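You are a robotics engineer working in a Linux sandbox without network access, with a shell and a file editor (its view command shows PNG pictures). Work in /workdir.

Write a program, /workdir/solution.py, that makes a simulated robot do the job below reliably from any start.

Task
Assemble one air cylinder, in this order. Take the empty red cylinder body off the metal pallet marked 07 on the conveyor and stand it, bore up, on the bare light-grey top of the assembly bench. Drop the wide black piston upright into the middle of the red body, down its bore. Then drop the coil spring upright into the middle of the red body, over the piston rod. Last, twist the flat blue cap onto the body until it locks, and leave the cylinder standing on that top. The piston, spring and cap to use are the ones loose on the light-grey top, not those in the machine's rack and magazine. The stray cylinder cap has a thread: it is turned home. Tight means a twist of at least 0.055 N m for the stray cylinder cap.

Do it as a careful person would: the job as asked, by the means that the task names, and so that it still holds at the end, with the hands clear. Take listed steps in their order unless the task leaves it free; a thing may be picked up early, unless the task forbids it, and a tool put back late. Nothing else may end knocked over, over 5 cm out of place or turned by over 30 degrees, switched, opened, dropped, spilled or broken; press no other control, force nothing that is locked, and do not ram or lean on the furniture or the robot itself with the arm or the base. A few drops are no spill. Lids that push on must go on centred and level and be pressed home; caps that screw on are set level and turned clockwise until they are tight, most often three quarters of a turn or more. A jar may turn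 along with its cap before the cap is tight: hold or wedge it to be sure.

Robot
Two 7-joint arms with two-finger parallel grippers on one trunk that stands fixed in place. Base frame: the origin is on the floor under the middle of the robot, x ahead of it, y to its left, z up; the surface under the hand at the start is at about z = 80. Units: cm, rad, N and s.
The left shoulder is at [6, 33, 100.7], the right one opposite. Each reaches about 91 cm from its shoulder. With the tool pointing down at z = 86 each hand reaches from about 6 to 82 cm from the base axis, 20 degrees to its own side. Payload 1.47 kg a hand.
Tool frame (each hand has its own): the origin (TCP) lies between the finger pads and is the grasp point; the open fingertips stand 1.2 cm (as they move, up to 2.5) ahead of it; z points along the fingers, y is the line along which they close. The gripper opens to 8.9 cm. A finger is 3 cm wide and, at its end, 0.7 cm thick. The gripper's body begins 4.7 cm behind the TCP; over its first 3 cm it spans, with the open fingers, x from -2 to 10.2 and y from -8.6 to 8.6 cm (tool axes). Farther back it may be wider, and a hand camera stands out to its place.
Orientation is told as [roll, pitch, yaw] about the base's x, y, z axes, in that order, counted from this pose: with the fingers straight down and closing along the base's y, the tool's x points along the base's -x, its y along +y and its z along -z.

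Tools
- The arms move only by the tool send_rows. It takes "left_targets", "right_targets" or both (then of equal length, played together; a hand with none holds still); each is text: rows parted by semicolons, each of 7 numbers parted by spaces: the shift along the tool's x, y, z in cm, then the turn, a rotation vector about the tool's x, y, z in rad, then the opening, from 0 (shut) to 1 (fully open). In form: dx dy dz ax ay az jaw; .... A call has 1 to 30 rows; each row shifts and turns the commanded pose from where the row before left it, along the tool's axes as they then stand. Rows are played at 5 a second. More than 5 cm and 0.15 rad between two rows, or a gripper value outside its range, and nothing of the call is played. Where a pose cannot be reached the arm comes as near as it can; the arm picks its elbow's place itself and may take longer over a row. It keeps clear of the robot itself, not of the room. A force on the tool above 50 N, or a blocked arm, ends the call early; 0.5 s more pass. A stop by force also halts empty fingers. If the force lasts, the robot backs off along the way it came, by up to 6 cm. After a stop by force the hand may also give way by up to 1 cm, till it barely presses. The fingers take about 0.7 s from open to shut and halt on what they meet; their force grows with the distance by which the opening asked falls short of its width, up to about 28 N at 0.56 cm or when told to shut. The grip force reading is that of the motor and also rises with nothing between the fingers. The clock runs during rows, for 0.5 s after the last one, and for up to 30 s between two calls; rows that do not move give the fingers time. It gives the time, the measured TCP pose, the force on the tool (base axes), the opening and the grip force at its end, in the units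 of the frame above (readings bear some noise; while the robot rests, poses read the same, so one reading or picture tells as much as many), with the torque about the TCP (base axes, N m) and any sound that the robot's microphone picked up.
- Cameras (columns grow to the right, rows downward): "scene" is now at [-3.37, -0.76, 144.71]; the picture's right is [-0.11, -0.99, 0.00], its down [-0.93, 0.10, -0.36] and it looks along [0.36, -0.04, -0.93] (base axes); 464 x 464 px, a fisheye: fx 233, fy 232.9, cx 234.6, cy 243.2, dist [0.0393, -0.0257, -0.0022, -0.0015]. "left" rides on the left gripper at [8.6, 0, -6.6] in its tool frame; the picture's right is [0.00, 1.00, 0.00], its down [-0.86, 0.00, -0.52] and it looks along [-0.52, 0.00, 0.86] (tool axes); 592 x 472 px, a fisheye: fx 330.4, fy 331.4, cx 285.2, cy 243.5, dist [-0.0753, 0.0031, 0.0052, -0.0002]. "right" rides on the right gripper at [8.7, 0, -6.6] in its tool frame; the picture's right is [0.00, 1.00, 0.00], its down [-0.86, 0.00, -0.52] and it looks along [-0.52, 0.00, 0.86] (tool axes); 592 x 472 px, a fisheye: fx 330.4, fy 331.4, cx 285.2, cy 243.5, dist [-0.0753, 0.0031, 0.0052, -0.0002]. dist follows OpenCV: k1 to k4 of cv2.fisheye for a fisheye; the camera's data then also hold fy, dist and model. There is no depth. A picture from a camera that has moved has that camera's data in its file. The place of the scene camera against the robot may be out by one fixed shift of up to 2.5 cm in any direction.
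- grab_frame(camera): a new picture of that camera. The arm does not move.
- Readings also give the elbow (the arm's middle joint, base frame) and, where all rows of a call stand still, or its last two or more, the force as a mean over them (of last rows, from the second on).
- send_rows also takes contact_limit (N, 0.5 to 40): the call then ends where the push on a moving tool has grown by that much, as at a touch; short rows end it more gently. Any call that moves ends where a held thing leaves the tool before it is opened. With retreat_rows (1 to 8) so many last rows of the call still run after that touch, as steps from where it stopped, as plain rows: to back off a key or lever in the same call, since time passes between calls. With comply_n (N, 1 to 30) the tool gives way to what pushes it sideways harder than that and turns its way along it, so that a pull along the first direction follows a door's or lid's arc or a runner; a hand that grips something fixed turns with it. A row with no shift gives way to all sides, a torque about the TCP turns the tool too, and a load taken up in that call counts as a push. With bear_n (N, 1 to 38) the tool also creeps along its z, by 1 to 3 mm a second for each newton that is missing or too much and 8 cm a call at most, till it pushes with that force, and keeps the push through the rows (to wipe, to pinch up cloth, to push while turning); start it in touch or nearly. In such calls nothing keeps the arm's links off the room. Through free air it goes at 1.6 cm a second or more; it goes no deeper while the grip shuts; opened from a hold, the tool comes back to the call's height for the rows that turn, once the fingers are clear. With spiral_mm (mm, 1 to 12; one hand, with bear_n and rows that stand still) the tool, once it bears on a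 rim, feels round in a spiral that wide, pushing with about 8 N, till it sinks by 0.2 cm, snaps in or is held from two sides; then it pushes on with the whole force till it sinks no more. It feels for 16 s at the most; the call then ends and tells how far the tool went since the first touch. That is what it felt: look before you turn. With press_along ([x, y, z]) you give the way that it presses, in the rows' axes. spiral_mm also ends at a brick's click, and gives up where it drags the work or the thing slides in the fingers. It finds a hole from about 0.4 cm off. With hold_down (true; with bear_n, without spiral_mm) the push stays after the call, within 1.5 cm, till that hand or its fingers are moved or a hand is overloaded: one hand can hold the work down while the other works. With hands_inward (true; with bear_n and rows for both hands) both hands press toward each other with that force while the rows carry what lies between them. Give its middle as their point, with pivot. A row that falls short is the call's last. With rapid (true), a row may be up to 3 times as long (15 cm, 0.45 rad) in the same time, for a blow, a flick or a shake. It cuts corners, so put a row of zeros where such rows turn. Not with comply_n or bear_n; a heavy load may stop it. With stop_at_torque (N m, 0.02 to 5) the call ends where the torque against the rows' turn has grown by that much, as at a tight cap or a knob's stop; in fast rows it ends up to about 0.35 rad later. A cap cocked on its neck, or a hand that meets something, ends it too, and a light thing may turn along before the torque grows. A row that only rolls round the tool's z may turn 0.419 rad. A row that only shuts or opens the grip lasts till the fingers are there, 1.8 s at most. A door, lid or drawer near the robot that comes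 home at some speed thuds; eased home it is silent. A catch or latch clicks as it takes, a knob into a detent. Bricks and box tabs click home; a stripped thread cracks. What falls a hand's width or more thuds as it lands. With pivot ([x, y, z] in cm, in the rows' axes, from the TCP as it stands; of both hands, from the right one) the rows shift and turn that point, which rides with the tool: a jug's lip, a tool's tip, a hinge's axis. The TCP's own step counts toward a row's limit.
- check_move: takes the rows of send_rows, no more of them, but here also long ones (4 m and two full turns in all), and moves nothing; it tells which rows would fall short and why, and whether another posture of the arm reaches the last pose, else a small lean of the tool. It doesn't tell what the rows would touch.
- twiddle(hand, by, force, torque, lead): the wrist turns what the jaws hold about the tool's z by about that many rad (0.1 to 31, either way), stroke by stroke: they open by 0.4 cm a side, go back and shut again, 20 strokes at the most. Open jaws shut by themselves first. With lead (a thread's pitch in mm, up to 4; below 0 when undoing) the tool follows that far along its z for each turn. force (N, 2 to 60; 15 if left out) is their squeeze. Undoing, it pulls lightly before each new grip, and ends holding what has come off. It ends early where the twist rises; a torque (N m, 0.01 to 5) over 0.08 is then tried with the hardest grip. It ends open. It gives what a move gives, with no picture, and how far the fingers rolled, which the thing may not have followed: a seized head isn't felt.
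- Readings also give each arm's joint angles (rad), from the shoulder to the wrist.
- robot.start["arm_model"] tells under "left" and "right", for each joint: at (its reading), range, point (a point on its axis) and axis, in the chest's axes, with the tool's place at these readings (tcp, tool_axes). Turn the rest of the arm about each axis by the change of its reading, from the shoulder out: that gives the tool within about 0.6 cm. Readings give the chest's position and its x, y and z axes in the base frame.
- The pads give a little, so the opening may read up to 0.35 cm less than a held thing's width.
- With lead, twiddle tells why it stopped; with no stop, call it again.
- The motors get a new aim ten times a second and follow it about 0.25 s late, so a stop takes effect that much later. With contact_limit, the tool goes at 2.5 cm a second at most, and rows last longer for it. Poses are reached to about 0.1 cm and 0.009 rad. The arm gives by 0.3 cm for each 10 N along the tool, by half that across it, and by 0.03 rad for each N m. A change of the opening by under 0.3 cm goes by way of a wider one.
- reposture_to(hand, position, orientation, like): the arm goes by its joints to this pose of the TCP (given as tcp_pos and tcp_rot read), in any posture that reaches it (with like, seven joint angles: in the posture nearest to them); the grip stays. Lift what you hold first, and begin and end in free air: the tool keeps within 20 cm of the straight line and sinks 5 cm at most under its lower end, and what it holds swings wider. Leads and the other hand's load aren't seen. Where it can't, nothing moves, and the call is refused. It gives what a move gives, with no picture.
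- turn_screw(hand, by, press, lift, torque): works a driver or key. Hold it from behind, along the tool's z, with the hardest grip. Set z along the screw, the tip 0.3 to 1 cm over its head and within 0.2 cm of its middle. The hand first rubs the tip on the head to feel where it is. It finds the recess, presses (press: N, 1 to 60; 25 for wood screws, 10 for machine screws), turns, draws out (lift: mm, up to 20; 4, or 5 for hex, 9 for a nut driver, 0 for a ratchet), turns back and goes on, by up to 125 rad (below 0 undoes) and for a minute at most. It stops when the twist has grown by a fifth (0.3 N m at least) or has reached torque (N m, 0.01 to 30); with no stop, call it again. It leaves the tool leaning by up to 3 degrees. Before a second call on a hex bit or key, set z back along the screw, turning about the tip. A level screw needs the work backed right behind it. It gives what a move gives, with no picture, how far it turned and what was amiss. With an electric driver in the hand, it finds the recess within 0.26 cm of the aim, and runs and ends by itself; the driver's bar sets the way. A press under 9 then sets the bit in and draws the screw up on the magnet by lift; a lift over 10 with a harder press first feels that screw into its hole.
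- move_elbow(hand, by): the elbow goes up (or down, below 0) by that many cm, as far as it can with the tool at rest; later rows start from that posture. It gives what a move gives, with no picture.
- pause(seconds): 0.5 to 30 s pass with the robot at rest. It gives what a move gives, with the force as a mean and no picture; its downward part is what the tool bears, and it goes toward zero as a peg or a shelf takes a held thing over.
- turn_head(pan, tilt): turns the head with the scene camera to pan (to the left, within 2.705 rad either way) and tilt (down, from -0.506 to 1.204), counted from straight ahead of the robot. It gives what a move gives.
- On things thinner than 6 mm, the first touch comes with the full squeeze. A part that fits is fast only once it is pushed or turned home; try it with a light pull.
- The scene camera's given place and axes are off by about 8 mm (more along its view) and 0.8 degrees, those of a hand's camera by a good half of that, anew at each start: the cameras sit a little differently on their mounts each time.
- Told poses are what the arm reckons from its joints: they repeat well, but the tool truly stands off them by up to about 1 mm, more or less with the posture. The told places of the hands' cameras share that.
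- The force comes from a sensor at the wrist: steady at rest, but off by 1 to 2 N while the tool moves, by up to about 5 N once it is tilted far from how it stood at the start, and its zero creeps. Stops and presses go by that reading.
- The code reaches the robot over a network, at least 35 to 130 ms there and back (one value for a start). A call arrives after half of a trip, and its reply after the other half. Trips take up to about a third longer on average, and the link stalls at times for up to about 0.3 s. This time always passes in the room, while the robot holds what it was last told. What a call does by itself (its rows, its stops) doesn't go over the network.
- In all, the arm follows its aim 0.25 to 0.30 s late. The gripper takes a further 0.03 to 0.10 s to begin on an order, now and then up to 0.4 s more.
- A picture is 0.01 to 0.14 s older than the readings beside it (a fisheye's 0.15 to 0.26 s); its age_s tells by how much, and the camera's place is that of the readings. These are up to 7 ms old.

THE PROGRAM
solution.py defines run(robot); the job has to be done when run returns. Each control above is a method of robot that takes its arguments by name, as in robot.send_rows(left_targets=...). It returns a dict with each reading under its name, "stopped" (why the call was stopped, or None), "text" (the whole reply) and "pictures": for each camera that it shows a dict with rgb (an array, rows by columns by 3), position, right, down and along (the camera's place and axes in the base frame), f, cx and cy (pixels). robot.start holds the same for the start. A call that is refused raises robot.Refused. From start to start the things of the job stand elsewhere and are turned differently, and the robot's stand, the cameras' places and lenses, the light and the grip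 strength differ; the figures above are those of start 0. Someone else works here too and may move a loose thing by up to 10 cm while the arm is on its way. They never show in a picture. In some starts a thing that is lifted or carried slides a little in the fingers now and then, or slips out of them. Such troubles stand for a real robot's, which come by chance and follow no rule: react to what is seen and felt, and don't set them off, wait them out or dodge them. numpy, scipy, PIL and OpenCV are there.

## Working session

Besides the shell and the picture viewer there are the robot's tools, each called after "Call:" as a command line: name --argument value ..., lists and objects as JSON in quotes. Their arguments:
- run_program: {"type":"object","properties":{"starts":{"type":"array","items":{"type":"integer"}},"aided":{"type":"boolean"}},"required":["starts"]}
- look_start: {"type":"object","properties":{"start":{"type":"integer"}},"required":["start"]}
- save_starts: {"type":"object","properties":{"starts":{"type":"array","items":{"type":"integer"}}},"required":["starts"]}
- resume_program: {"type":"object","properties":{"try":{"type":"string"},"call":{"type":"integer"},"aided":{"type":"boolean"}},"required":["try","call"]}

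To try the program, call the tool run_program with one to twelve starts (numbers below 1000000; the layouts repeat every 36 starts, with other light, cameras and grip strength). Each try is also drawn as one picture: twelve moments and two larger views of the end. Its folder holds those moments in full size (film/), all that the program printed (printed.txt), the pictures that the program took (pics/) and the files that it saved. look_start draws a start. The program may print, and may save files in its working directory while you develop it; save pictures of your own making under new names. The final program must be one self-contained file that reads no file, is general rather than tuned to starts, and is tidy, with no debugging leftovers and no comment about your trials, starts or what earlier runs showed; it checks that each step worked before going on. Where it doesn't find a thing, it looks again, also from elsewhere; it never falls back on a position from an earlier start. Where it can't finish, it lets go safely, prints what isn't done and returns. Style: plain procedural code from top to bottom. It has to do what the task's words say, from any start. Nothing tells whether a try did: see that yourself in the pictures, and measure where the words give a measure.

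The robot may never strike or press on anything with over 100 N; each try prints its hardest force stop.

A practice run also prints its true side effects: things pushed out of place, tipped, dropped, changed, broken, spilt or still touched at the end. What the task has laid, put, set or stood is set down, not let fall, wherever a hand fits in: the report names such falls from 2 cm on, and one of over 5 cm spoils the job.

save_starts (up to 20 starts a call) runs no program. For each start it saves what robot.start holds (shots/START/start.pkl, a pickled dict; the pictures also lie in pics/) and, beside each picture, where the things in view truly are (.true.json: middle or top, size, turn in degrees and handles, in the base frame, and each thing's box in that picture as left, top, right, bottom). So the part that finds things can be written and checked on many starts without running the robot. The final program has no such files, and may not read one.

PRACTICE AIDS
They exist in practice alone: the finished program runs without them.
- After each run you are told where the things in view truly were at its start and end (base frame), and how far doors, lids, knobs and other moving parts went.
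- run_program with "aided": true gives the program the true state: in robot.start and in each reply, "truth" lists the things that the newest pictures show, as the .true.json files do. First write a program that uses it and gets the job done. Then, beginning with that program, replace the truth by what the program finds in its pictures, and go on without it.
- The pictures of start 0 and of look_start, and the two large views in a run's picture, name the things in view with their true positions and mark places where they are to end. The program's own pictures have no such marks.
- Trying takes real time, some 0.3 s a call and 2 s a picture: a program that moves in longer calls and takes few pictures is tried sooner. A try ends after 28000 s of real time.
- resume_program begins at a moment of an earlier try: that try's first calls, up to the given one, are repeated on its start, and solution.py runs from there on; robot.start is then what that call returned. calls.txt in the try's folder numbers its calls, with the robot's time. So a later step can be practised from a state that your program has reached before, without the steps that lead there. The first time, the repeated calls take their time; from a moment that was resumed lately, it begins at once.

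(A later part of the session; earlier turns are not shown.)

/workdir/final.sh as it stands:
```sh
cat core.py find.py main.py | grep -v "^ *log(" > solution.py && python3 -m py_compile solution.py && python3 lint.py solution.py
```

```bash
cd /workdir && cut -c1-200 t15.py; cat core.py find.py main.py t15.py dbg.py > solution.py; python3 -m py_compile solution.py
```

```text
def restore(robot):
    state.update(robot=robot, reply=robot.start, jaw=0.0, mount=np.array([-0.22744965994873864, 0.29716331182001876, -0.34904946687790644, -0.002164444053730009, 0.002520034384466022, -0.0059990575908
                 bench=80.00420618664249, top=np.array([[53.88999938964844, 23.479999542236328], [53.790000915527344, 23.8799991607666], [53.689998626708984, 24.079999923706055], [53.349998474121094, 

def T():
    return [(t["name"].split()[-1], t["centre"], t.get("tilt")) for t in state["reply"].get("truth") or [] if "stray" in t["name"] or "wide-bore" in t["name"]]
def run(robot):
    restore(robot); look()
    for d, a in ((1.35, 4), (1.7, 1), (2.1, 3), (2.6, 5), (3.0, 0.2), (3.7, 2.2), (0.5, 1)):
        carry(state["body"] + UP * 3.05 + turn(UP, a) @ [d, 0, 0], 2.4)
        move(gap=5.2, rest=2); state["held"] = None
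        let_go(); look(); move()
        print("dropped", d, T())
        for k in range(3):
            try:
                print("  taken:", cap_has_taken()); break
            except RuntimeError as e:
                print("  ", e); let_go(); go_home()
        print("  after", T())
        try:
            print("  ", look_into_body())
            pick("cap", *locate("cap")); hover(2.4)
        except RuntimeError as e:
            print("  FAILED", e); return
    carry(state["body"] + UP * 3.05, 2.4)
    move(gap=5.2, rest=2); state["held"] = None
    let_go(); look(); move(); print("dropped centred", T())
    print(persist("screw", screw_cap_on), persist("tighten", tighten_cap)); let_go(); rise(20)
```

Call:
resume_program --try "027_start1045" --call 113 --aided true

```text
start 1045: the program ran to its end; ended at 551 s after 282 calls; force stops 0; side effects: none; picture: runs/045_start1045/film.png
truly, at the start (base frame, cm): wide-bore cylinder body middle [64.8, 36.5, 98.1], turned -78.0 degrees; bench top top [36.5, -37.3, 80.0], turned -90.0 degrees; wide piston middle [43.9, 11.2, 81.0], turned 154.0 degrees; coil spring middle [39.8, -14.1, 80.7], turned 161.0 degrees; stray cylinder cap middle [48.5, -2.3, 80.4], turned -90.0 degrees
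truly, at the end (base frame, cm): wide-bore cylinder body middle [38.3, 1.8, 81.2], turned -83.0 degrees; bench top top [36.5, -37.3, 80.0], turned -90.0 degrees; wide piston middle [38.3, 1.9, 81.3], turned 139.0 degrees; coil spring middle [38.3, 2.0, 81.5], turned 157.0 degrees; stray cylinder cap middle [38.3, 1.8, 82.5], turned -5.0 degrees; gauge lever middle [60.6, -47.3, 94.0], turned to -0.0 degrees (shut 0.0, open 55.0); right plug front thumb screw middle [63.4, -18.8, 86.0], turned to 0.0 degrees (shut 0.0, open 270.0); right signal plug middle [65.7, -18.8, 85.1], turned -90.0 degrees; gauge zero key middle [66.0, -51.7, 96.1], slid to -0.0 (shut 0.0, open 0.3); right signal cable middle [69.1, -16.1, 86.2]; right plug rear thumb screw middle [68.0, -18.8, 86.0], turned to 0.0 degrees (shut 0.0, open 270.0)
truly, parts that move: right plug front thumb screw turns from 0 (shut) to 270 (open) degrees: 0 at the start, 0 to 0 on the way, 0 at the end; right plug rear thumb screw turns from 0 (shut) to 270 (open) degrees: 0 at the start, 0 to 0 on the way, 0 at the end; gauge lever turns from 0 (shut) to 55 (open) degrees: -0 at the start, -0 to -0 on the way, -0 at the end; gauge zero key slides from 0 (shut) to 3 (open) mm: -0 at the start, -0 to -0 on the way, -0 at the end; spring shuttle slides from 0 (shut) to 76 (open) mm: 0 at the start, 0 to 0 on the way, 0 at the end; left plug front thumb screw turns from 0 (shut) to 270 (open) degrees: 0 at the start, 0 to 0 on the way, 0 at the end; left plug rear thumb screw turns from 0 (shut) to 270 (open) degrees: 0 at the start, 0 to 0 on the way, 0 at the end
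dropped 1.35 [('body', [40.6, 3.2, 81.2], 0), ('cap', [39.7, 2.1, 82.9], 0)]
   the cap lay loose on the body
  taken: False
  after [('body', [40.6, 3.1, 81.2], 0), ('cap', [48.4, -2.2, 80.4], 0)]
   ['piston', 'spring']
dropped 1.7 [('body', [40.6, 3.1, 81.2], 0), ('cap', [41.9, 5.2, 81.8], 69)]
  taken: False
  after [('body', [38.7, 0.2, 81.2], 0), ('cap', [41.7, 4.8, 80.4], 0)]
   ['piston', 'spring']
dropped 2.1 [('body', [38.7, 0.2, 81.2], 0), ('cap', [36.1, 0.7, 81.8], 63)]
  taken: False
  after [('body', [42.2, -0.2, 81.2], 0), ('cap', [36.4, 0.7, 80.4], 0)]
   ['piston', 'spring']
dropped 2.6 [('body', [42.2, -0.2, 81.2], 0), ('cap', [43.0, -2.5, 81.8], 66)]
  taken: False
  after [('body', [41.1, 3.2, 81.2], 0), ('cap', [42.9, -2.3, 80.4], 0)]
   ['piston', 'spring']
dropped 3.0 [('body', [41.1, 3.2, 81.2], 0), ('cap', [43.7, 3.7, 81.8], 61)]
  taken: False
  after [('body', [37.7, 2.5, 81.2], 0), ('cap', [43.6, 3.9, 80.4], 0)]
   ['piston', 'spring']
dropped 3.7 [('body', [37.8, 2.3, 81.2], 0), ('cap', [35.3, 5.7, 80.4], 0)]
  taken: False
  after [('body', [37.8, 2.3, 81.2], 0), ('cap', [35.3, 5.7, 80.4], 0)]
   ['piston', 'spring']
dropped 0.5 [('body', [37.8, 2.3, 81.2], 0), ('cap', [38.1, 2.8, 82.9], 2)]
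   the cap lay loose on the body
  taken: False
  after [('body', [37.8, 2.3, 81.2], 0), ('cap', [35.4, 5.6, 80.4], 0)]
   ['piston', 'spring']
dropped centred [('body', [37.8, 2.3, 81.2], 0), ('cap', [37.8, 2.3, 82.6], 0)]
True True
```

```bash
cd /workdir && sh final.sh; wc -l solution.py; grep -n "log(\|truth\|open(" solution.py; cp solution.py final_v2.py
```

```text
unused top: []
long lines [] lines 865
865 solution.py
335:    return gaussian_gradient_magnitude(np.log(colours.mean(2)), 1.5) / CELL
```

Call:
run_program --starts '[2040,2041,2042,2043,2044,2045,2046,2047,2048,2049,2050,2051]'

```text
start 2040: the program ran to its end; ended at 246 s after 166 calls; force stops 0; side effects: none; picture: runs/046_start2040/film.png
truly, at the start (base frame, cm): wide-bore cylinder body middle [64.8, 36.5, 98.1], turned -78.0 degrees; bench top top [36.5, -37.3, 80.0], turned -90.0 degrees; wide piston middle [52.5, 15.7, 81.0], turned -34.0 degrees; coil spring middle [32.1, 22.1, 80.7], turned 45.0 degrees; stray cylinder cap middle [48.5, -2.3, 80.4], turned -90.0 degrees; right signal cable middle [69.1, -16.1, 86.2]; right signal plug middle [65.7, -18.8, 85.1], turned -90.0 degrees; left signal plug middle [65.7, 16.7, 85.1], turned -90.0 degrees; left signal cable middle [69.0, 20.1, 85.8]
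truly, at the end (base frame, cm): wide-bore cylinder body middle [39.2, -1.4, 81.2], turned -111.0 degrees; bench top top [36.5, -37.3, 80.0], turned -90.0 degrees; wide piston middle [39.2, -1.3, 81.3], turned 10.0 degrees; stray cylinder cap middle [39.2, -1.4, 82.5], turned -12.0 degrees; right plug front thumb screw middle [63.4, -18.8, 86.0], turned to 0.0 degrees (shut 0.0, open 270.0); gauge lever middle [60.6, -47.3, 94.0], turned to -0.0 degrees (shut 0.0, open 55.0); left signal plug middle [65.7, 16.7, 85.1], turned -90.0 degrees; right signal plug middle [65.7, -18.8, 85.1], turned -90.0 degrees; right signal cable middle [69.1, -16.1, 86.2]; right plug rear thumb screw middle [68.0, -18.8, 86.0], turned to 0.0 degrees (shut 0.0, open 270.0); gauge zero key middle [66.0, -51.7, 96.1], slid to -0.0 (shut 0.0, open 0.3); left signal cable middle [69.0, 20.1, 85.8]
truly, parts that move: gauge lever turns from 0 (shut) to 55 (open) degrees: -0 at the start, -0 to -0 on the way, -0 at the end; gauge zero key slides from 0 (shut) to 3 (open) mm: -0 at the start, -0 to -0 on the way, -0 at the end; left plug front thumb screw turns from 0 (shut) to 270 (open) degrees: 0 at the start, 0 to 0 on the way, 0 at the end; left plug rear thumb screw turns from 0 (shut) to 270 (open) degrees: 0 at the start, 0 to 0 on the way, 0 at the end; right plug front thumb screw turns from 0 (shut) to 270 (open) degrees: 0 at the start, 0 to 0 on the way, 0 at the end; right plug rear thumb screw turns from 0 (shut) to 270 (open) degrees: 0 at the start, 0 to 0 on the way, 0 at the end; spring shuttle slides from 0 (shut) to 76 (open) mm: 0 at the start, 0 to 0 on the way, 0 at the end; right clamp knob turns from 0 (shut) to 90 (open) degrees: 0 at the start, 0 to 0 on the way,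 0 at the end
While standing the body on the bench: the body is not in the fingers.
The cylinder is assembled.

start 2041: the program ran to its end; ended at 230 s after 152 calls; force stops 0; side effects: none; picture: runs/046_start2041/film.png
truly, at the start (base frame, cm): wide-bore cylinder body middle [64.8, 36.5, 98.1], turned -78.0 degrees; bench top top [36.5, -37.3, 80.0], turned -90.0 degrees; wide piston middle [43.5, 6.7, 81.0], turned 67.0 degrees; coil spring middle [28.0, 18.0, 80.7], turned -47.0 degrees; stray cylinder cap middle [48.5, -2.3, 80.4], turned -90.0 degrees; right signal plug middle [65.7, -18.8, 85.1], turned -90.0 degrees; right signal cable middle [69.1, -16.1, 86.2]
truly, at the end (base frame, cm): bench top top [36.5, -37.3, 80.0], turned -90.0 degrees; wide piston middle [40.8, 14.3, 81.3], turned 118.0 degrees; stray cylinder cap middle [40.7, 14.3, 82.5], turned -137.0 degrees; left signal plug middle [65.7, 16.7, 85.1], turned -90.0 degrees; gauge lever middle [60.6, -47.3, 94.0], turned to -0.0 degrees (shut 0.0, open 55.0); gauge zero key middle [66.0, -51.7, 96.1], slid to -0.0 (shut 0.0, open 0.3); workpiece pallet middle [70.5, 39.8, 95.4], turned -90.0 degrees
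truly, parts that move: gauge lever turns from 0 (shut) to 55 (open) degrees: -0 at the start, -0 to -0 on the way, -0 at the end; left plug front thumb screw turns from 0 (shut) to 270 (open) degrees: 0 at the start, 0 to 0 on the way, 0 at the end; left plug rear thumb screw turns from 0 (shut) to 270 (open) degrees: 0 at the start, 0 to 0 on the way, 0 at the end; right plug front thumb screw turns from 0 (shut) to 270 (open) degrees: 0 at the start, 0 to 0 on the way, 0 at the end; right plug rear thumb screw turns from 0 (shut) to 270 (open) degrees: 0 at the start, 0 to 0 on the way, 0 at the end; spring shuttle slides from 0 (shut) to 76 (open) mm: 0 at the start, 0 to 0 on the way, 0 at the end; stopper pin slides from 0 (shut) to 17 (open) mm: 0 at the start, 0 to 0 on the way, 0 at the end; left clamp knob turns from 0 (shut) to 90 (open) degrees: 0 at the start, 0 to 0 on the way, 0 at the end
While dropping the spring in: the spring has been moved.
The cylinder is assembled.

start 2042: the program ran to its end; ended at 213 s after 145 calls; force stops 0; side effects: none; picture: runs/046_start2042/film.png
truly, at the start (base frame, cm): wide-bore cylinder body middle [69.8, 41.5, 98.1], turned -78.0 degrees; bench top top [41.5, -32.3, 80.0], turned -90.0 degrees; wide piston middle [58.6, 22.9, 81.0], turned -45.0 degrees; coil spring middle [31.4, 15.6, 80.7], turned 42.0 degrees; stray cylinder cap middle [53.5, 2.7, 80.4], turned -90.0 degrees
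truly, at the end (base frame, cm): wide-bore cylinder body middle [42.1, 4.4, 81.2], turned -102.0 degrees; bench top top [41.5, -32.3, 80.0], turned -90.0 degrees; wide piston middle [42.1, 4.3, 81.3], turned -64.0 degrees; stray cylinder cap middle [42.1, 4.4, 82.5], turned -12.0 degrees; right plug front thumb screw middle [68.4, -13.8, 86.0], turned to 0.0 degrees (shut 0.0, open 270.0); gauge lever middle [65.6, -42.3, 94.0], turned to -0.0 degrees (shut 0.0, open 55.0); right signal plug middle [70.7, -13.8, 85.1], turned -90.0 degrees; right signal cable middle [74.1, -11.1, 86.2]; right plug rear thumb screw middle [73.0, -13.8, 86.0], turned to 0.0 degrees (shut 0.0, open 270.0)
truly, parts that move: gauge lever turns from 0 (shut) to 55 (open) degrees: -0 at the start, -0 to -0 on the way, -0 at the end; left plug front thumb screw turns from 0 (shut) to 270 (open) degrees: 0 at the start, 0 to 0 on the way, 0 at the end; left plug rear thumb screw turns from 0 (shut) to 270 (open) degrees: 0 at the start, 0 to 0 on the way, 0 at the end; right plug front thumb screw turns from 0 (shut) to 270 (open) degrees: 0 at the start, 0 to 0 on the way, 0 at the end; right plug rear thumb screw turns from 0 (shut) to 270 (open) degrees: 0 at the start, 0 to 0 on the way, 0 at the end; spring shuttle slides from 0 (shut) to 76 (open) mm: 0 at the start, 0 to 0 on the way, 0 at the end; left clamp knob turns from 0 (shut) to 90 (open) degrees: 0 at the start, 0 to 0 on the way, 0 at the end; coupler strap slides from 0 (shut) to 8 (open) mm: 0 at the start, 0 to 0 on the way, 0 at the end
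The cylinder is assembled.

start 2043: the program ran to its end; ended at 191 s after 134 calls; force stops 0; side effects: none; picture: runs/046_start2043/film.png
truly, at the start (base frame, cm): wide-bore cylinder body middle [64.8, 36.5, 98.1], turned -78.0 degrees; bench top top [36.5, -37.3, 80.0], turned -90.0 degrees; wide piston middle [49.4, 4.7, 81.0], turned -110.0 degrees; coil spring middle [34.1, 5.7, 80.7], turned 86.0 degrees; workpiece pallet middle [70.5, 39.8, 95.4], turned -90.0 degrees; stray cylinder cap middle [48.5, -2.3, 80.4], turned -90.0 degrees
truly, at the end (base frame, cm): wide-bore cylinder body middle [42.3, 12.1, 81.2], turned -101.0 degrees; bench top top [36.5, -37.3, 80.0], turned -90.0 degrees; wide piston middle [42.3, 12.0, 81.3], turned -134.0 degrees; stray cylinder cap middle [42.3, 12.1, 82.5], turned -134.0 degrees; gauge lever middle [60.6, -47.3, 94.0], turned to -0.0 degrees (shut 0.0, open 55.0); gauge zero key middle [66.0, -51.7, 96.1], slid to -0.0 (shut 0.0, open 0.3); right plug front thumb screw middle [63.4, -18.8, 86.0], turned to 0.0 degrees (shut 0.0, open 270.0); workpiece pallet middle [70.5, 39.8, 95.4], turned -90.0 degrees
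truly, parts that move: gauge lever turns from 0 (shut) to 55 (open) degrees: -0 at the start, -0 to -0 on the way, -0 at the end; gauge zero key slides from 0 (shut) to 3 (open) mm: -0 at the start, -0 to -0 on the way, -0 at the end; right plug front thumb screw turns from 0 (shut) to 270 (open) degrees: 0 at the start, 0 to 0 on the way, 0 at the end; left plug front thumb screw turns from 0 (shut) to 270 (open) degrees: 0 at the start, 0 to 0 on the way, 0 at the end; left plug rear thumb screw turns from 0 (shut) to 270 (open) degrees: 0 at the start, 0 to 0 on the way, 0 at the end; right plug rear thumb screw turns from 0 (shut) to 270 (open) degrees: 0 at the start, 0 to 0 on the way, 0 at the end; spring shuttle slides from 0 (shut) to 76 (open) mm: 0 at the start, 0 to 0 on the way, 0 at the end; right clamp knob turns from 0 (shut) to 90 (open) degrees: 0 at the start, 0 to 0 on the way, 0 at the end
The cylinder is assembled.

start 2044: the program ran to its end; ended at 200 s after 132 calls; force stops 0; side effects: none; picture: runs/046_start2044/film.png
truly, at the start (base frame, cm): wide-bore cylinder body middle [64.7, 36.5, 98.1], turned -78.0 degrees; bench top top [36.5, -37.3, 80.0], turned -90.0 degrees; wide piston middle [43.6, 3.2, 81.0], turned -51.0 degrees; coil spring middle [47.6, 11.0, 80.7], turned 129.0 degrees; stray cylinder cap middle [48.5, -2.3, 80.4], turned -90.0 degrees; right plug front thumb screw middle [63.4, -18.8, 86.0], turned to 0.0 degrees (shut 0.0, open 270.0); right signal cable middle [69.1, -16.1, 86.2]; right signal plug middle [65.7, -18.8, 85.1], turned -90.0 degrees
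truly, at the end (base frame, cm): wide-bore cylinder body middle [40.4, 15.1, 81.2], turned -100.0 degrees; bench top top [36.5, -37.3, 80.0], turned -90.0 degrees; wide piston middle [40.4, 15.1, 81.3], turned -60.0 degrees; stray cylinder cap middle [40.4, 15.1, 82.5], turned -124.0 degrees; left signal plug middle [65.7, 16.7, 85.1], turned -90.0 degrees; left signal cable middle [69.0, 20.1, 85.8]; gauge lever middle [60.7, -47.2, 94.0], turned to -0.0 degrees (shut 0.0, open 55.0); gauge zero key middle [66.0, -51.7, 96.1], slid to -0.0 (shut 0.0, open 0.3); workpiece pallet middle [70.5, 39.8, 95.4], turned -90.0 degrees
truly, parts that move: right plug front thumb screw turns from 0 (shut) to 270 (open) degrees: 0 at the start, 0 to 0 on the way, 0 at the end; gauge lever turns from 0 (shut) to 55 (open) degrees: -0 at the start, -0 to -0 on the way, -0 at the end; left plug front thumb screw turns from 0 (shut) to 270 (open) degrees: 0 at the start, 0 to 0 on the way, 0 at the end; left plug rear thumb screw turns from 0 (shut) to 270 (open) degrees: 0 at the start, 0 to 0 on the way, 0 at the end; right plug rear thumb screw turns from 0 (shut) to 270 (open) degrees: 0 at the start, 0 to 0 on the way, 0 at the end; spring shuttle slides from 0 (shut) to 76 (open) mm: 0 at the start, 0 to 0 on the way, 0 at the end; right clamp knob turns from 0 (shut) to 90 (open) degrees: 0 at the start, 0 to 0 on the way, 0 at the end; left clamp knob turns from 0 (shut) to 90 (open) degrees: 0 at the start, 0 to 0 on the way, 0 at the end
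The cylinder is assembled.

start 2045: the program ran to its end; ended at 186 s after 133 calls; force stops 0; side effects: none; picture: runs/046_start2045/film.png
truly, at the start (base frame, cm): wide-bore cylinder body middle [64.8, 36.5, 98.1], turned -78.0 degrees; bench top top [36.5, -37.3, 80.0], turned -90.0 degrees; wide piston middle [44.2, 7.0, 81.0], turned -112.0 degrees; coil spring middle [33.3, 21.1, 80.7], turned -104.0 degrees
truly, at the end (base frame, cm): wide-bore cylinder body middle [40.8, 14.8, 81.2], turned -104.0 degrees; bench top top [36.5, -37.3, 80.0], turned -90.0 degrees; wide piston middle [40.8, 14.9, 81.3], turned -135.0 degrees; stray cylinder cap middle [40.8, 14.8, 82.5], turned -134.0 degrees; left signal plug middle [65.7, 16.7, 85.1], turned -90.0 degrees; left signal cable middle [69.0, 20.1, 85.8]; gauge lever middle [60.6, -47.3, 94.0], turned to -0.0 degrees (shut 0.0, open 55.0); gauge zero key middle [66.0, -51.7, 96.1], slid to -0.0 (shut 0.0, open 0.3); workpiece pallet middle [70.5, 39.8, 95.4], turned -90.0 degrees
truly, parts that move: gauge lever turns from 0 (shut) to 55 (open) degrees: -0 at the start, -0 to -0 on the way, -0 at the end; left plug front thumb screw turns from 0 (shut) to 270 (open) degrees: 0 at the start, 0 to 0 on the way, 0 at the end; left plug rear thumb screw turns from 0 (shut) to 270 (open) degrees: 0 at the start, 0 to 0 on the way, 0 at the end; right plug front thumb screw turns from 0 (shut) to 270 (open) degrees: 0 at the start, 0 to 0 on the way, 0 at the end; right plug rear thumb screw turns from 0 (shut) to 270 (open) degrees: 0 at the start, 0 to 0 on the way, 0 at the end; spring shuttle slides from 0 (shut) to 76 (open) mm: 0 at the start, 0 to 0 on the way, 0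 at the end; stopper pin slides from 0 (shut) to 17 (open) mm: 0 at the start, 0 to 0 on the way, 0 at the end; left clamp knob turns from 0 (shut) to 90 (open) degrees: 0 at the start, 0 to 0 on the way, 0 at the end
The cylinder is assembled.

start 2046: the program ran to its end; ended at 224 s after 159 calls; force stops 0; side effects: none; picture: runs/046_start2046/film.png
truly, at the start (base frame, cm): wide-bore cylinder body middle [64.8, 36.5, 98.1], turned -78.0 degrees; bench top top [36.5, -37.3, 80.0], turned -90.0 degrees; wide piston middle [31.2, 12.0, 81.0], turned -10.0 degrees; coil spring middle [29.9, -0.5, 80.7], turned 98.0 degrees
truly, at the end (base frame, cm): wide-bore cylinder body middle [42.7, 10.8, 81.2], turned -103.0 degrees; bench top top [36.5, -37.3, 80.0], turned -90.0 degrees; wide piston middle [42.7, 10.8, 81.3], turned -29.0 degrees; stray cylinder cap middle [42.7, 10.8, 82.5], turned -136.0 degrees; gauge lever middle [60.6, -47.3, 94.0], turned to -0.0 degrees (shut 0.0, open 55.0); right plug front thumb screw middle [63.4, -18.8, 86.0], turned to 0.0 degrees (shut 0.0, open 270.0); gauge zero key middle [66.0, -51.7, 96.1], slid to -0.0 (shut 0.0, open 0.3); right signal plug middle [65.7, -18.8, 85.1], turned -90.0 degrees; right signal cable middle [69.1, -16.1, 86.2]
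truly, parts that move: gauge lever turns from 0 (shut) to 55 (open) degrees: -0 at the start, -0 to -0 on the way, -0 at the end; left plug front thumb screw turns from 0 (shut) to 270 (open) degrees: 0 at the start, 0 to 0 on the way, 0 at the end; left plug rear thumb screw turns from 0 (shut) to 270 (open) degrees: 0 at the start, 0 to 0 on the way, 0 at the end; right plug front thumb screw turns from 0 (shut) to 270 (open) degrees: 0 at the start, 0 to 0 on the way, 0 at the end; right plug rear thumb screw turns from 0 (shut) to 270 (open) degrees: 0 at the start, 0 to 0 on the way, 0 at the end; spring shuttle slides from 0 (shut) to 76 (open) mm: 0 at the start, 0 to 0 on the way, 0 at the end; left clamp knob turns from 0 (shut) to 90 (open) degrees: 0 at the start, 0 to 0 on the way, 0 at the end; stopper pin slides from 0 (shut) to 17 (open) mm: 0 at the start, 0 to 0 on the way, 0 at the end
While dropping the spring in: the spring is not in the fingers.
The cylinder is assembled.

start 2047: the program ran to its end; ended at 196 s after 136 calls; force stops 0; side effects: none; picture: runs/046_start2047/film.png
truly, at the start (base frame, cm): wide-bore cylinder body middle [69.8, 36.5, 98.1], turned -78.0 degrees; bench top top [41.5, -37.3, 80.0], turned -90.0 degrees; wide piston middle [40.0, 19.3, 81.0], turned -32.0 degrees; coil spring middle [48.5, 13.5, 80.7], turned 68.0 degrees; workpiece pallet middle [75.5, 39.8, 95.4], turned -90.0 degrees; stray cylinder cap middle [53.5, -2.3, 80.4], turned -90.0 degrees
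truly, at the end (base frame, cm): wide-bore cylinder body middle [42.5, 6.7, 81.2], turned -101.0 degrees; bench top top [41.5, -37.3, 80.0], turned -90.0 degrees; wide piston middle [42.5, 6.7, 81.3], turned -62.0 degrees; stray cylinder cap middle [42.5, 6.7, 82.5], turned -12.0 degrees; gauge lever middle [65.6, -47.3, 94.0], turned to -0.0 degrees (shut 0.0, open 55.0); right plug front thumb screw middle [68.4, -18.8, 86.0], turned to 0.0 degrees (shut 0.0, open 270.0)
truly, parts that move: gauge lever turns from 0 (shut) to 55 (open) degrees: -0 at the start, -0 to -0 on the way, -0 at the end; left plug front thumb screw turns from 0 (shut) to 270 (open) degrees: 0 at the start, 0 to 0 on the way, 0 at the end; left plug rear thumb screw turns from 0 (shut) to 270 (open) degrees: 0 at the start, 0 to 0 on the way, 0 at the end; right plug front thumb screw turns from 0 (shut) to 270 (open) degrees: 0 at the start, 0 to 0 on the way, 0 at the end; right plug rear thumb screw turns from 0 (shut) to 270 (open) degrees: 0 at the start, 0 to 0 on the way, 0 at the end; spring shuttle slides from 0 (shut) to 76 (open) mm: 0 at the start, 0 to 0 on the way, 0 at the end; left clamp knob turns from 0 (shut) to 90 (open) degrees: 0 at the start, 0 to 0 on the way, 0 at the end; coupler strap slides from 0 (shut) to 8 (open) mm: 0 at the start, 0 to 0 on the way, 0 at the end
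The cylinder is assembled.

start 2048: the program ran to its end; ended at 201 s after 136 calls; force stops 0; side effects: none; picture: runs/046_start2048/film.png
truly, at the start (base frame, cm): wide-bore cylinder body middle [64.8, 36.5, 98.1], turned -78.0 degrees; bench top top [36.5, -37.3, 80.0], turned -90.0 degrees; wide piston middle [43.3, 2.6, 81.0], turned -69.0 degrees; coil spring middle [27.9, 17.8, 80.7], turned 49.0 degrees; stray cylinder cap middle [48.5, -2.3, 80.4], turned -90.0 degrees
truly, at the end (base frame, cm): wide-bore cylinder body middle [42.1, 10.6, 81.2], turned -101.0 degrees; bench top top [36.5, -37.3, 80.0], turned -90.0 degrees; wide piston middle [42.1, 10.6, 81.3], turned -93.0 degrees; stray cylinder cap middle [42.1, 10.6, 82.5], turned -12.0 degrees; gauge lever middle [60.6, -47.3, 94.0], turned to -0.0 degrees (shut 0.0, open 55.0); gauge zero key middle [66.0, -51.7, 96.1], slid to -0.0 (shut 0.0, open 0.3); right plug front thumb screw middle [63.4, -18.8, 86.0], turned to 0.0 degrees (shut 0.0, open 270.0)
truly, parts that move: gauge lever turns from 0 (shut) to 55 (open) degrees: -0 at the start, -0 to -0 on the way, -0 at the end; left plug front thumb screw turns from 0 (shut) to 270 (open) degrees: 0 at the start, 0 to 0 on the way, 0 at the end; left plug rear thumb screw turns from 0 (shut) to 270 (open) degrees: 0 at the start, 0 to 0 on the way, 0 at the end; right plug front thumb screw turns from 0 (shut) to 270 (open) degrees: 0 at the start, 0 to 0 on the way, 0 at the end; right plug rear thumb screw turns from 0 (shut) to 270 (open) degrees: 0 at the start, 0 to 0 on the way, 0 at the end; spring shuttle slides from 0 (shut) to 76 (open) mm: 0 at the start, 0 to 0 on the way, 0 at the end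; stopper pin slides from 0 (shut) to 17 (open) mm: 0 at the start, 0 to 0 on the way, 0 at the end; left clamp knob turns from 0 (shut) to 90 (open) degrees: 0 at the start, 0 to 0 on the way, 0 at the end
The cylinder is assembled.

start 2049: the program ran to its end; ended at 238 s after 163 calls; force stops 0; side effects: none; picture: runs/046_start2049/film.png
truly, at the start (base frame, cm): wide-bore cylinder body middle [64.7, 36.5, 98.1], turned -78.0 degrees; bench top top [36.5, -37.3, 80.0], turned -90.0 degrees; wide piston middle [45.4, 19.1, 81.0], turned 146.0 degrees; coil spring middle [47.0, -7.3, 80.7], turned 10.0 degrees; stray cylinder cap middle [48.5, -2.3, 80.4], turned -90.0 degrees; right signal cable middle [69.1, -16.1, 86.2]; right signal plug middle [65.7, -18.8, 85.1], turned -90.0 degrees
truly, at the end (base frame, cm): wide-bore cylinder body middle [42.5, 7.1, 81.2], turned -104.0 degrees; bench top top [36.5, -37.3, 80.0], turned -90.0 degrees; wide piston middle [42.5, 7.1, 81.3], turned 115.0 degrees; stray cylinder cap middle [42.5, 7.1, 82.5], turned -107.0 degrees; gauge lever middle [60.7, -47.2, 94.0], turned to -0.0 degrees (shut 0.0, open 55.0); right plug front thumb screw middle [63.4, -18.8, 86.0], turned to 0.0 degrees (shut 0.0, open 270.0); right signal plug middle [65.7, -18.8, 85.1], turned -90.0 degrees; right signal cable middle [69.1, -16.1, 86.2]; gauge zero key middle [66.0, -51.7, 96.1], slid to -0.0 (shut 0.0, open 0.3); right plug rear thumb screw middle [68.0, -18.8, 86.0], turned to 0.0 degrees (shut 0.0, open 270.0)
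truly, parts that move: gauge lever turns from 0 (shut) to 55 (open) degrees: -0 at the start, -0 to -0 on the way, -0 at the end; gauge zero key slides from 0 (shut) to 3 (open) mm: -0 at the start, -0 to -0 on the way, -0 at the end; left plug front thumb screw turns from 0 (shut) to 270 (open) degrees: 0 at the start, 0 to 0 on the way, 0 at the end; left plug rear thumb screw turns from 0 (shut) to 270 (open) degrees: 0 at the start, 0 to 0 on the way, 0 at the end; right plug front thumb screw turns from 0 (shut) to 270 (open) degrees: 0 at the start, 0 to 0 on the way, 0 at the end; right plug rear thumb screw turns from 0 (shut) to 270 (open) degrees: 0 at the start, 0 to 0 on the way, 0 at the end; spring shuttle slides from 0 (shut) to 76 (open) mm: 0 at the start, 0 to 0 on the way, 0 at the end; left clamp knob turns from 0 (shut) to 90 (open) degrees: 0 at the start, 0 to 0 on the way, 0 at the end
While screwing the cap on: stopped in row 10 (left hand): the held thing left the tool.
The cylinder is assembled.

start 2050: the program ran to its end; ended at 244 s after 160 calls; force stops 0; side effects: none; picture: runs/046_start2050/film.png
truly, at the start (base frame, cm): wide-bore cylinder body middle [69.8, 36.5, 98.1], turned -78.0 degrees; bench top top [41.5, -37.3, 80.0], turned -90.0 degrees; wide piston middle [57.9, 20.2, 81.0], turned 169.0 degrees; coil spring middle [33.8, 11.8, 80.7], turned -27.0 degrees; stray cylinder cap middle [53.5, -2.3, 80.4], turned -90.0 degrees
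truly, at the end (base frame, cm): bench top top [41.5, -37.3, 80.0], turned -90.0 degrees; wide piston middle [42.9, 13.0, 81.3], turned 154.0 degrees; stray cylinder cap middle [42.9, 13.0, 82.5], turned -34.0 degrees; gauge lever middle [65.6, -47.3, 94.0], turned to -0.0 degrees (shut 0.0, open 55.0)
truly, parts that move: gauge lever turns from 0 (shut) to 55 (open) degrees: -0 at the start, -0 to -0 on the way, -0 at the end; left plug front thumb screw turns from 0 (shut) to 270 (open) degrees: 0 at the start, 0 to 0 on the way, 0 at the end; left plug rear thumb screw turns from 0 (shut) to 270 (open) degrees: 0 at the start, 0 to 0 on the way, 0 at the end; right plug front thumb screw turns from 0 (shut) to 270 (open) degrees: 0 at the start, 0 to 0 on the way, 0 at the end; right plug rear thumb screw turns from 0 (shut) to 270 (open) degrees: 0 at the start, 0 to 0 on the way, 0 at the end; spring shuttle slides from 0 (shut) to 76 (open) mm: 0 at the start, 0 to 0 on the way, 0 at the end; left clamp knob turns from 0 (shut) to 90 (open) degrees: 0 at the start, 0 to 0 on the way, 0 at the end; coupler strap slides from 0 (shut) to 8 (open) mm: 0 at the start, 0 to 0 on the way, 0 at the end
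While dropping the piston in: the piston is not in the fingers.
The cylinder is assembled.

start 2051: the program ran to its end; ended at 256 s after 179 calls; force stops 0; side effects: none; picture: runs/046_start2051/film.png
truly, at the start (base frame, cm): wide-bore cylinder body middle [64.8, 36.5, 98.1], turned -78.0 degrees; bench top top [36.5, -37.3, 80.0], turned -90.0 degrees; wide piston middle [43.1, 1.1, 81.0], turned -32.0 degrees; coil spring middle [39.4, 2.4, 80.7], turned 110.0 degrees; stray cylinder cap middle [48.5, -2.3, 80.4], turned -90.0 degrees; right plug front thumb screw middle [63.4, -18.8, 86.0], turned to 0.0 degrees (shut 0.0, open 270.0); right signal plug middle [65.7, -18.8, 85.1], turned -90.0 degrees; right signal cable middle [69.1, -16.1, 86.2]
truly, at the end (base frame, cm): wide-bore cylinder body middle [42.2, 12.0, 81.2], turned -101.0 degrees; bench top top [36.5, -37.3, 80.0], turned -90.0 degrees; wide piston middle [42.2, 12.1, 81.3], turned -134.0 degrees; stray cylinder cap middle [42.2, 12.0, 82.5], turned -145.0 degrees; gauge lever middle [60.6, -47.3, 94.0], turned to -0.0 degrees (shut 0.0, open 55.0); gauge zero key middle [66.0, -51.7, 96.1], slid to -0.0 (shut 0.0, open 0.3); right plug front thumb screw middle [63.4, -18.8, 86.0], turned to 0.0 degrees (shut 0.0, open 270.0); workpiece pallet middle [70.5, 39.8, 95.4], turned -90.0 degrees
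truly, parts that move: right plug front thumb screw turns from 0 (shut) to 270 (open) degrees: 0 at the start, 0 to 0 on the way, 0 at the end; gauge lever turns from 0 (shut) to 55 (open) degrees: -0 at the start, -0 to -0 on the way, -0 at the end; left plug front thumb screw turns from 0 (shut) to 270 (open) degrees: 0 at the start, 0 to 0 on the way, 0 at the end; left plug rear thumb screw turns from 0 (shut) to 270 (open) degrees: 0 at the start, 0 to 0 on the way, 0 at the end; right plug rear thumb screw turns from 0 (shut) to 270 (open) degrees: 0 at the start, 0 to 0 on the way, 0 at the end; spring shuttle slides from 0 (shut) to 76 (open) mm: 0 at the start, 0 to 0 on the way, 0 at the end; stopper pin slides from 0 (shut) to 17 (open) mm: 0 at the start, 0 to 0 on the way, 0 at the end; left clamp knob turns from 0 (shut) to 90 (open) degrees: 0 at the start, 0 to 0 on the way, 0 at the end
While screwing the cap on: stopped in row 4 (left hand): the held thing left the tool.
While screwing the cap on: stopped in row 9 (left hand): the held thing left the tool.
The cylinder is assembled.
```

```bash
cd /workdir && cat bore.py seq.py; python3 bore.py 046; ls runs/046_start2049
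```

```text
import glob,sys,json,numpy as np,cv2
from PIL import Image
tiles=[]
for d in sorted(glob.glob('runs/%s*'%sys.argv[1])):
    best=None; last=None
    for p in sorted(glob.glob(d+'/pics/*left.png')):
        im=np.array(Image.open(p).convert('RGB')).astype(float)
        J=json.load(open(p[:-4]+'.json'))
        o=np.array(J['position']); A=np.stack([J['right'],J['down'],J['along']],1)
        if not 94<o[2]<98: continue
        l=np.array([0,0,-1.0])@A; r=np.hypot(*l[:2]); a=np.arctan2(r,l[2])
        u,v=(l[:2]/r*a*J['f']+[J['cx'],J['cy']]).astype(int)
        c=im[max(v-70,0):v+70,max(u-70,0):u+70]
        if c.shape[:2]!=(140,140): continue
        if ((c[...,0]>1.7*c[...,1])&(c[...,0]>50)).mean()>0.12: best=c
        last=c
    t=np.vstack([cv2.resize(np.clip(x,0,255).astype(np.uint8),(240,240),interpolation=cv2.INTER_CUBIC) if x is not None else np.zeros((240,240,3),np.uint8) for x in (best,last)])
    cv2.putText(t,d[-4:],(4,20),0,0.7,(0,160,0),2); tiles.append(t)
while len(tiles)%6: tiles.append(np.zeros_like(tiles[0]))
Image.fromarray(np.vstack([np.hstack(tiles[i:i+6]) for i in range(0,len(tiles),6)])).save('v/bore.png')
import glob,sys,json,numpy as np,cv2
from PIL import Image
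d,a,b=sys.argv[1],int(sys.argv[2]),int(sys.argv[3])
P=sorted(glob.glob('runs/%s/pics/*left.png'%d))[a:b]
tiles=[]
for k,p in enumerate(P):
    t=cv2.resize(np.array(Image.open(p).convert('RGB')),(355,283),interpolation=cv2.INTER_AREA)
    J=json.load(open(p[:-4]+'.json'))
    cv2.putText(t,'%d %s %s'%(a+k,p.split('/')[-1][:3],np.round(J['position'],1)),(4,16),0,0.5,(0,255,0),1); tiles.append(t)
while len(tiles)%4: tiles.append(np.zeros_like(tiles[0]))
Image.fromarray(np.vstack([np.hstack(tiles[i:i+4]) for i in range(0,len(tiles),4)])).save('v/seq.png')
calls.txt
film
film.png
pics
printed.txt
solution.py
```

View /workdir/v/bore.png

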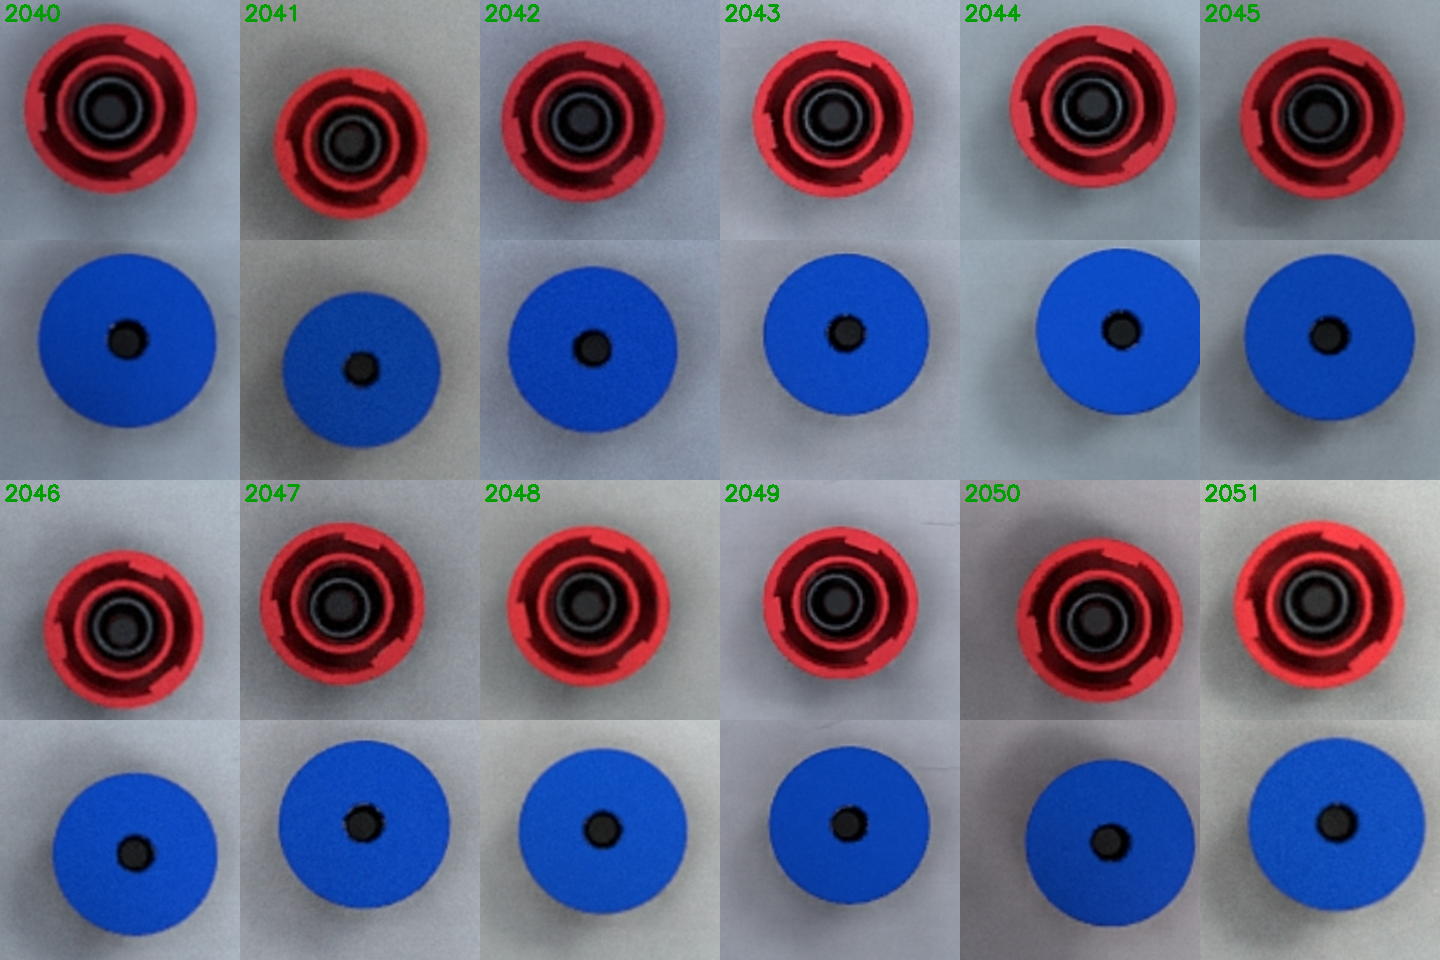

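```bash
cd /workdir && head -5 runs/046_start2040/calls.txt | cut -c1-300; for s in 2040 2046 2050; do echo == $s; ls runs/046_start$s/pics | grep left.png | tr '\n' ' '; echo; done; tail -14 runs/046_start2040/calls.txt | cut -c1-260; python3 seq.py 046_start2040 8 16; cp v/seq.png v/seqA.png
```

```text
1 2.3 s reposture_to
2 4.1 s send_rows
3 8.4 s reposture_to
4 9.8 s send_rows
5 9.8 s grab_frame
== 2040
000_left.png 006_left.png 007_left.png 015_left.png 017_left.png 019_left.png 022_left.png 024_left.png 026_left.png 033_left.png 035_left.png 044_left.png 057_left.png 061_left.png 064_left.png 073_left.png 084_left.png 086_left.png 088_left.png 091_left.png 096_left.png 105_left.png 114_left.png 116_left.png 118_left.png 120_left.png 123_left.png 125_left.png 129_left.png 131_left.png 140_left.png 148_left.png 150_left.png 152_left.png 155_left.png 157_left.png 160_left.png 170_left.png 180_left.png 182_left.png 192_left.png 
== 2046
000_left.png 006_left.png 007_left.png 015_left.png 017_left.png 019_left.png 022_left.png 024_left.png 026_left.png 033_left.png 035_left.png 044_left.png 054_left.png 056_left.png 059_left.png 063_left.png 065_left.png 075_left.png 084_left.png 086_left.png 088_left.png 092_left.png 095_left.png 113_left.png 115_left.png 117_left.png 120_left.png 122_left.png 131_left.png 140_left.png 142_left.png 144_left.png 146_left.png 148_left.png 152_left.png 161_left.png 172_left.png 174_left.png 184_left.png 
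== 2050
000_left.png 006_left.png 008_left.png 016_left.png 018_left.png 020_left.png 023_left.png 025_left.png 027_left.png 034_left.png 036_left.png 046_left.png 055_left.png 058_left.png 060_left.png 063_left.png 067_left.png 086_left.png 088_left.png 091_left.png 093_left.png 103_left.png 111_left.png 113_left.png 116_left.png 119_left.png 122_left.png 131_left.png 142_left.png 144_left.png 146_left.png 149_left.png 151_left.png 156_left.png 165_left.png 175_left.png 177_left.png 187_left.png 
153 224.7 s grab_frame
154 226.6 s send_rows
155 229.8 s send_rows
156 232.8 s send_rows
157 234.5 s send_rows
158 235.3 s send_rows
159 237.2 s send_rows
160 238.0 s send_rows
161 240.4 s send_rows
162 240.5 s grab_frame
163 241.4 s send_rows
164 242.4 s send_rows
165 244.0 s send_rows
166 245.8 s send_rows
```

View /workdir/v/seqA.png

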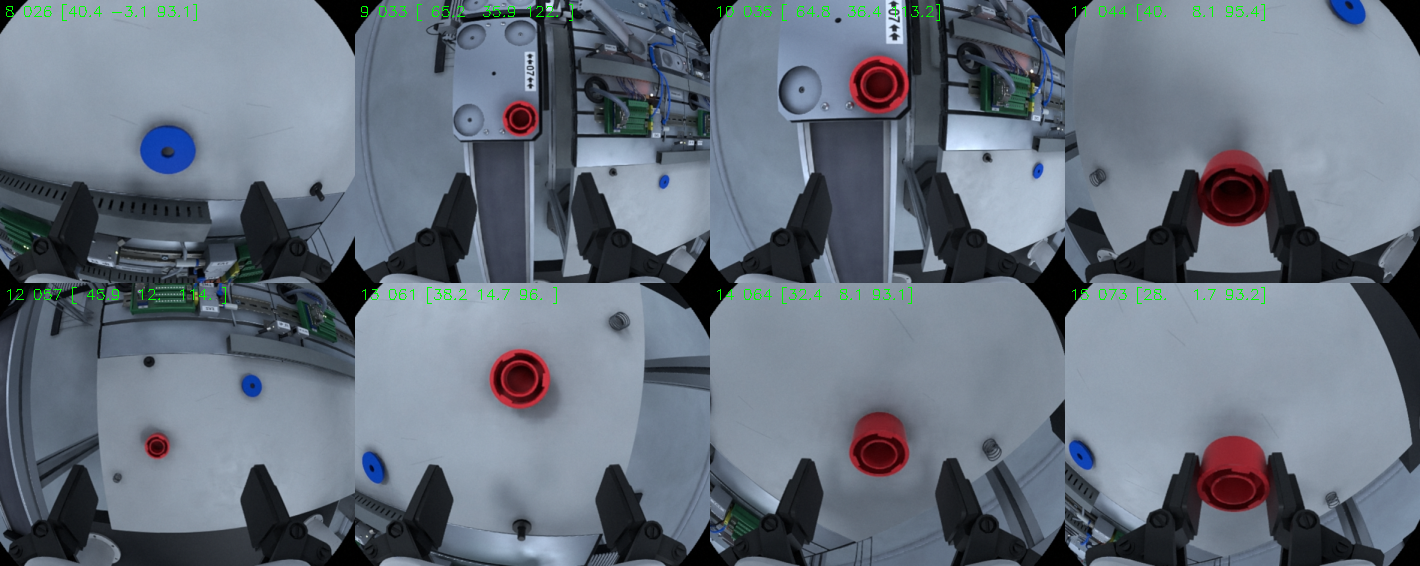

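```bash
cd /workdir && python3 seq.py 046_start2046 21 25; cp v/seq.png v/a.png; python3 seq.py 046_start2050 15 19; cp v/seq.png v/b.png; python3 seq.py 046_start2041 19 23; cp v/seq.png v/c.png; python3 -c "
from PIL import Image; import numpy as np
Image.fromarray(np.vstack([np.array(Image.open('v/%s.png'%k)) for k in 'abc'])).save('v/seqB.png')"
```

```text
(no output)
```

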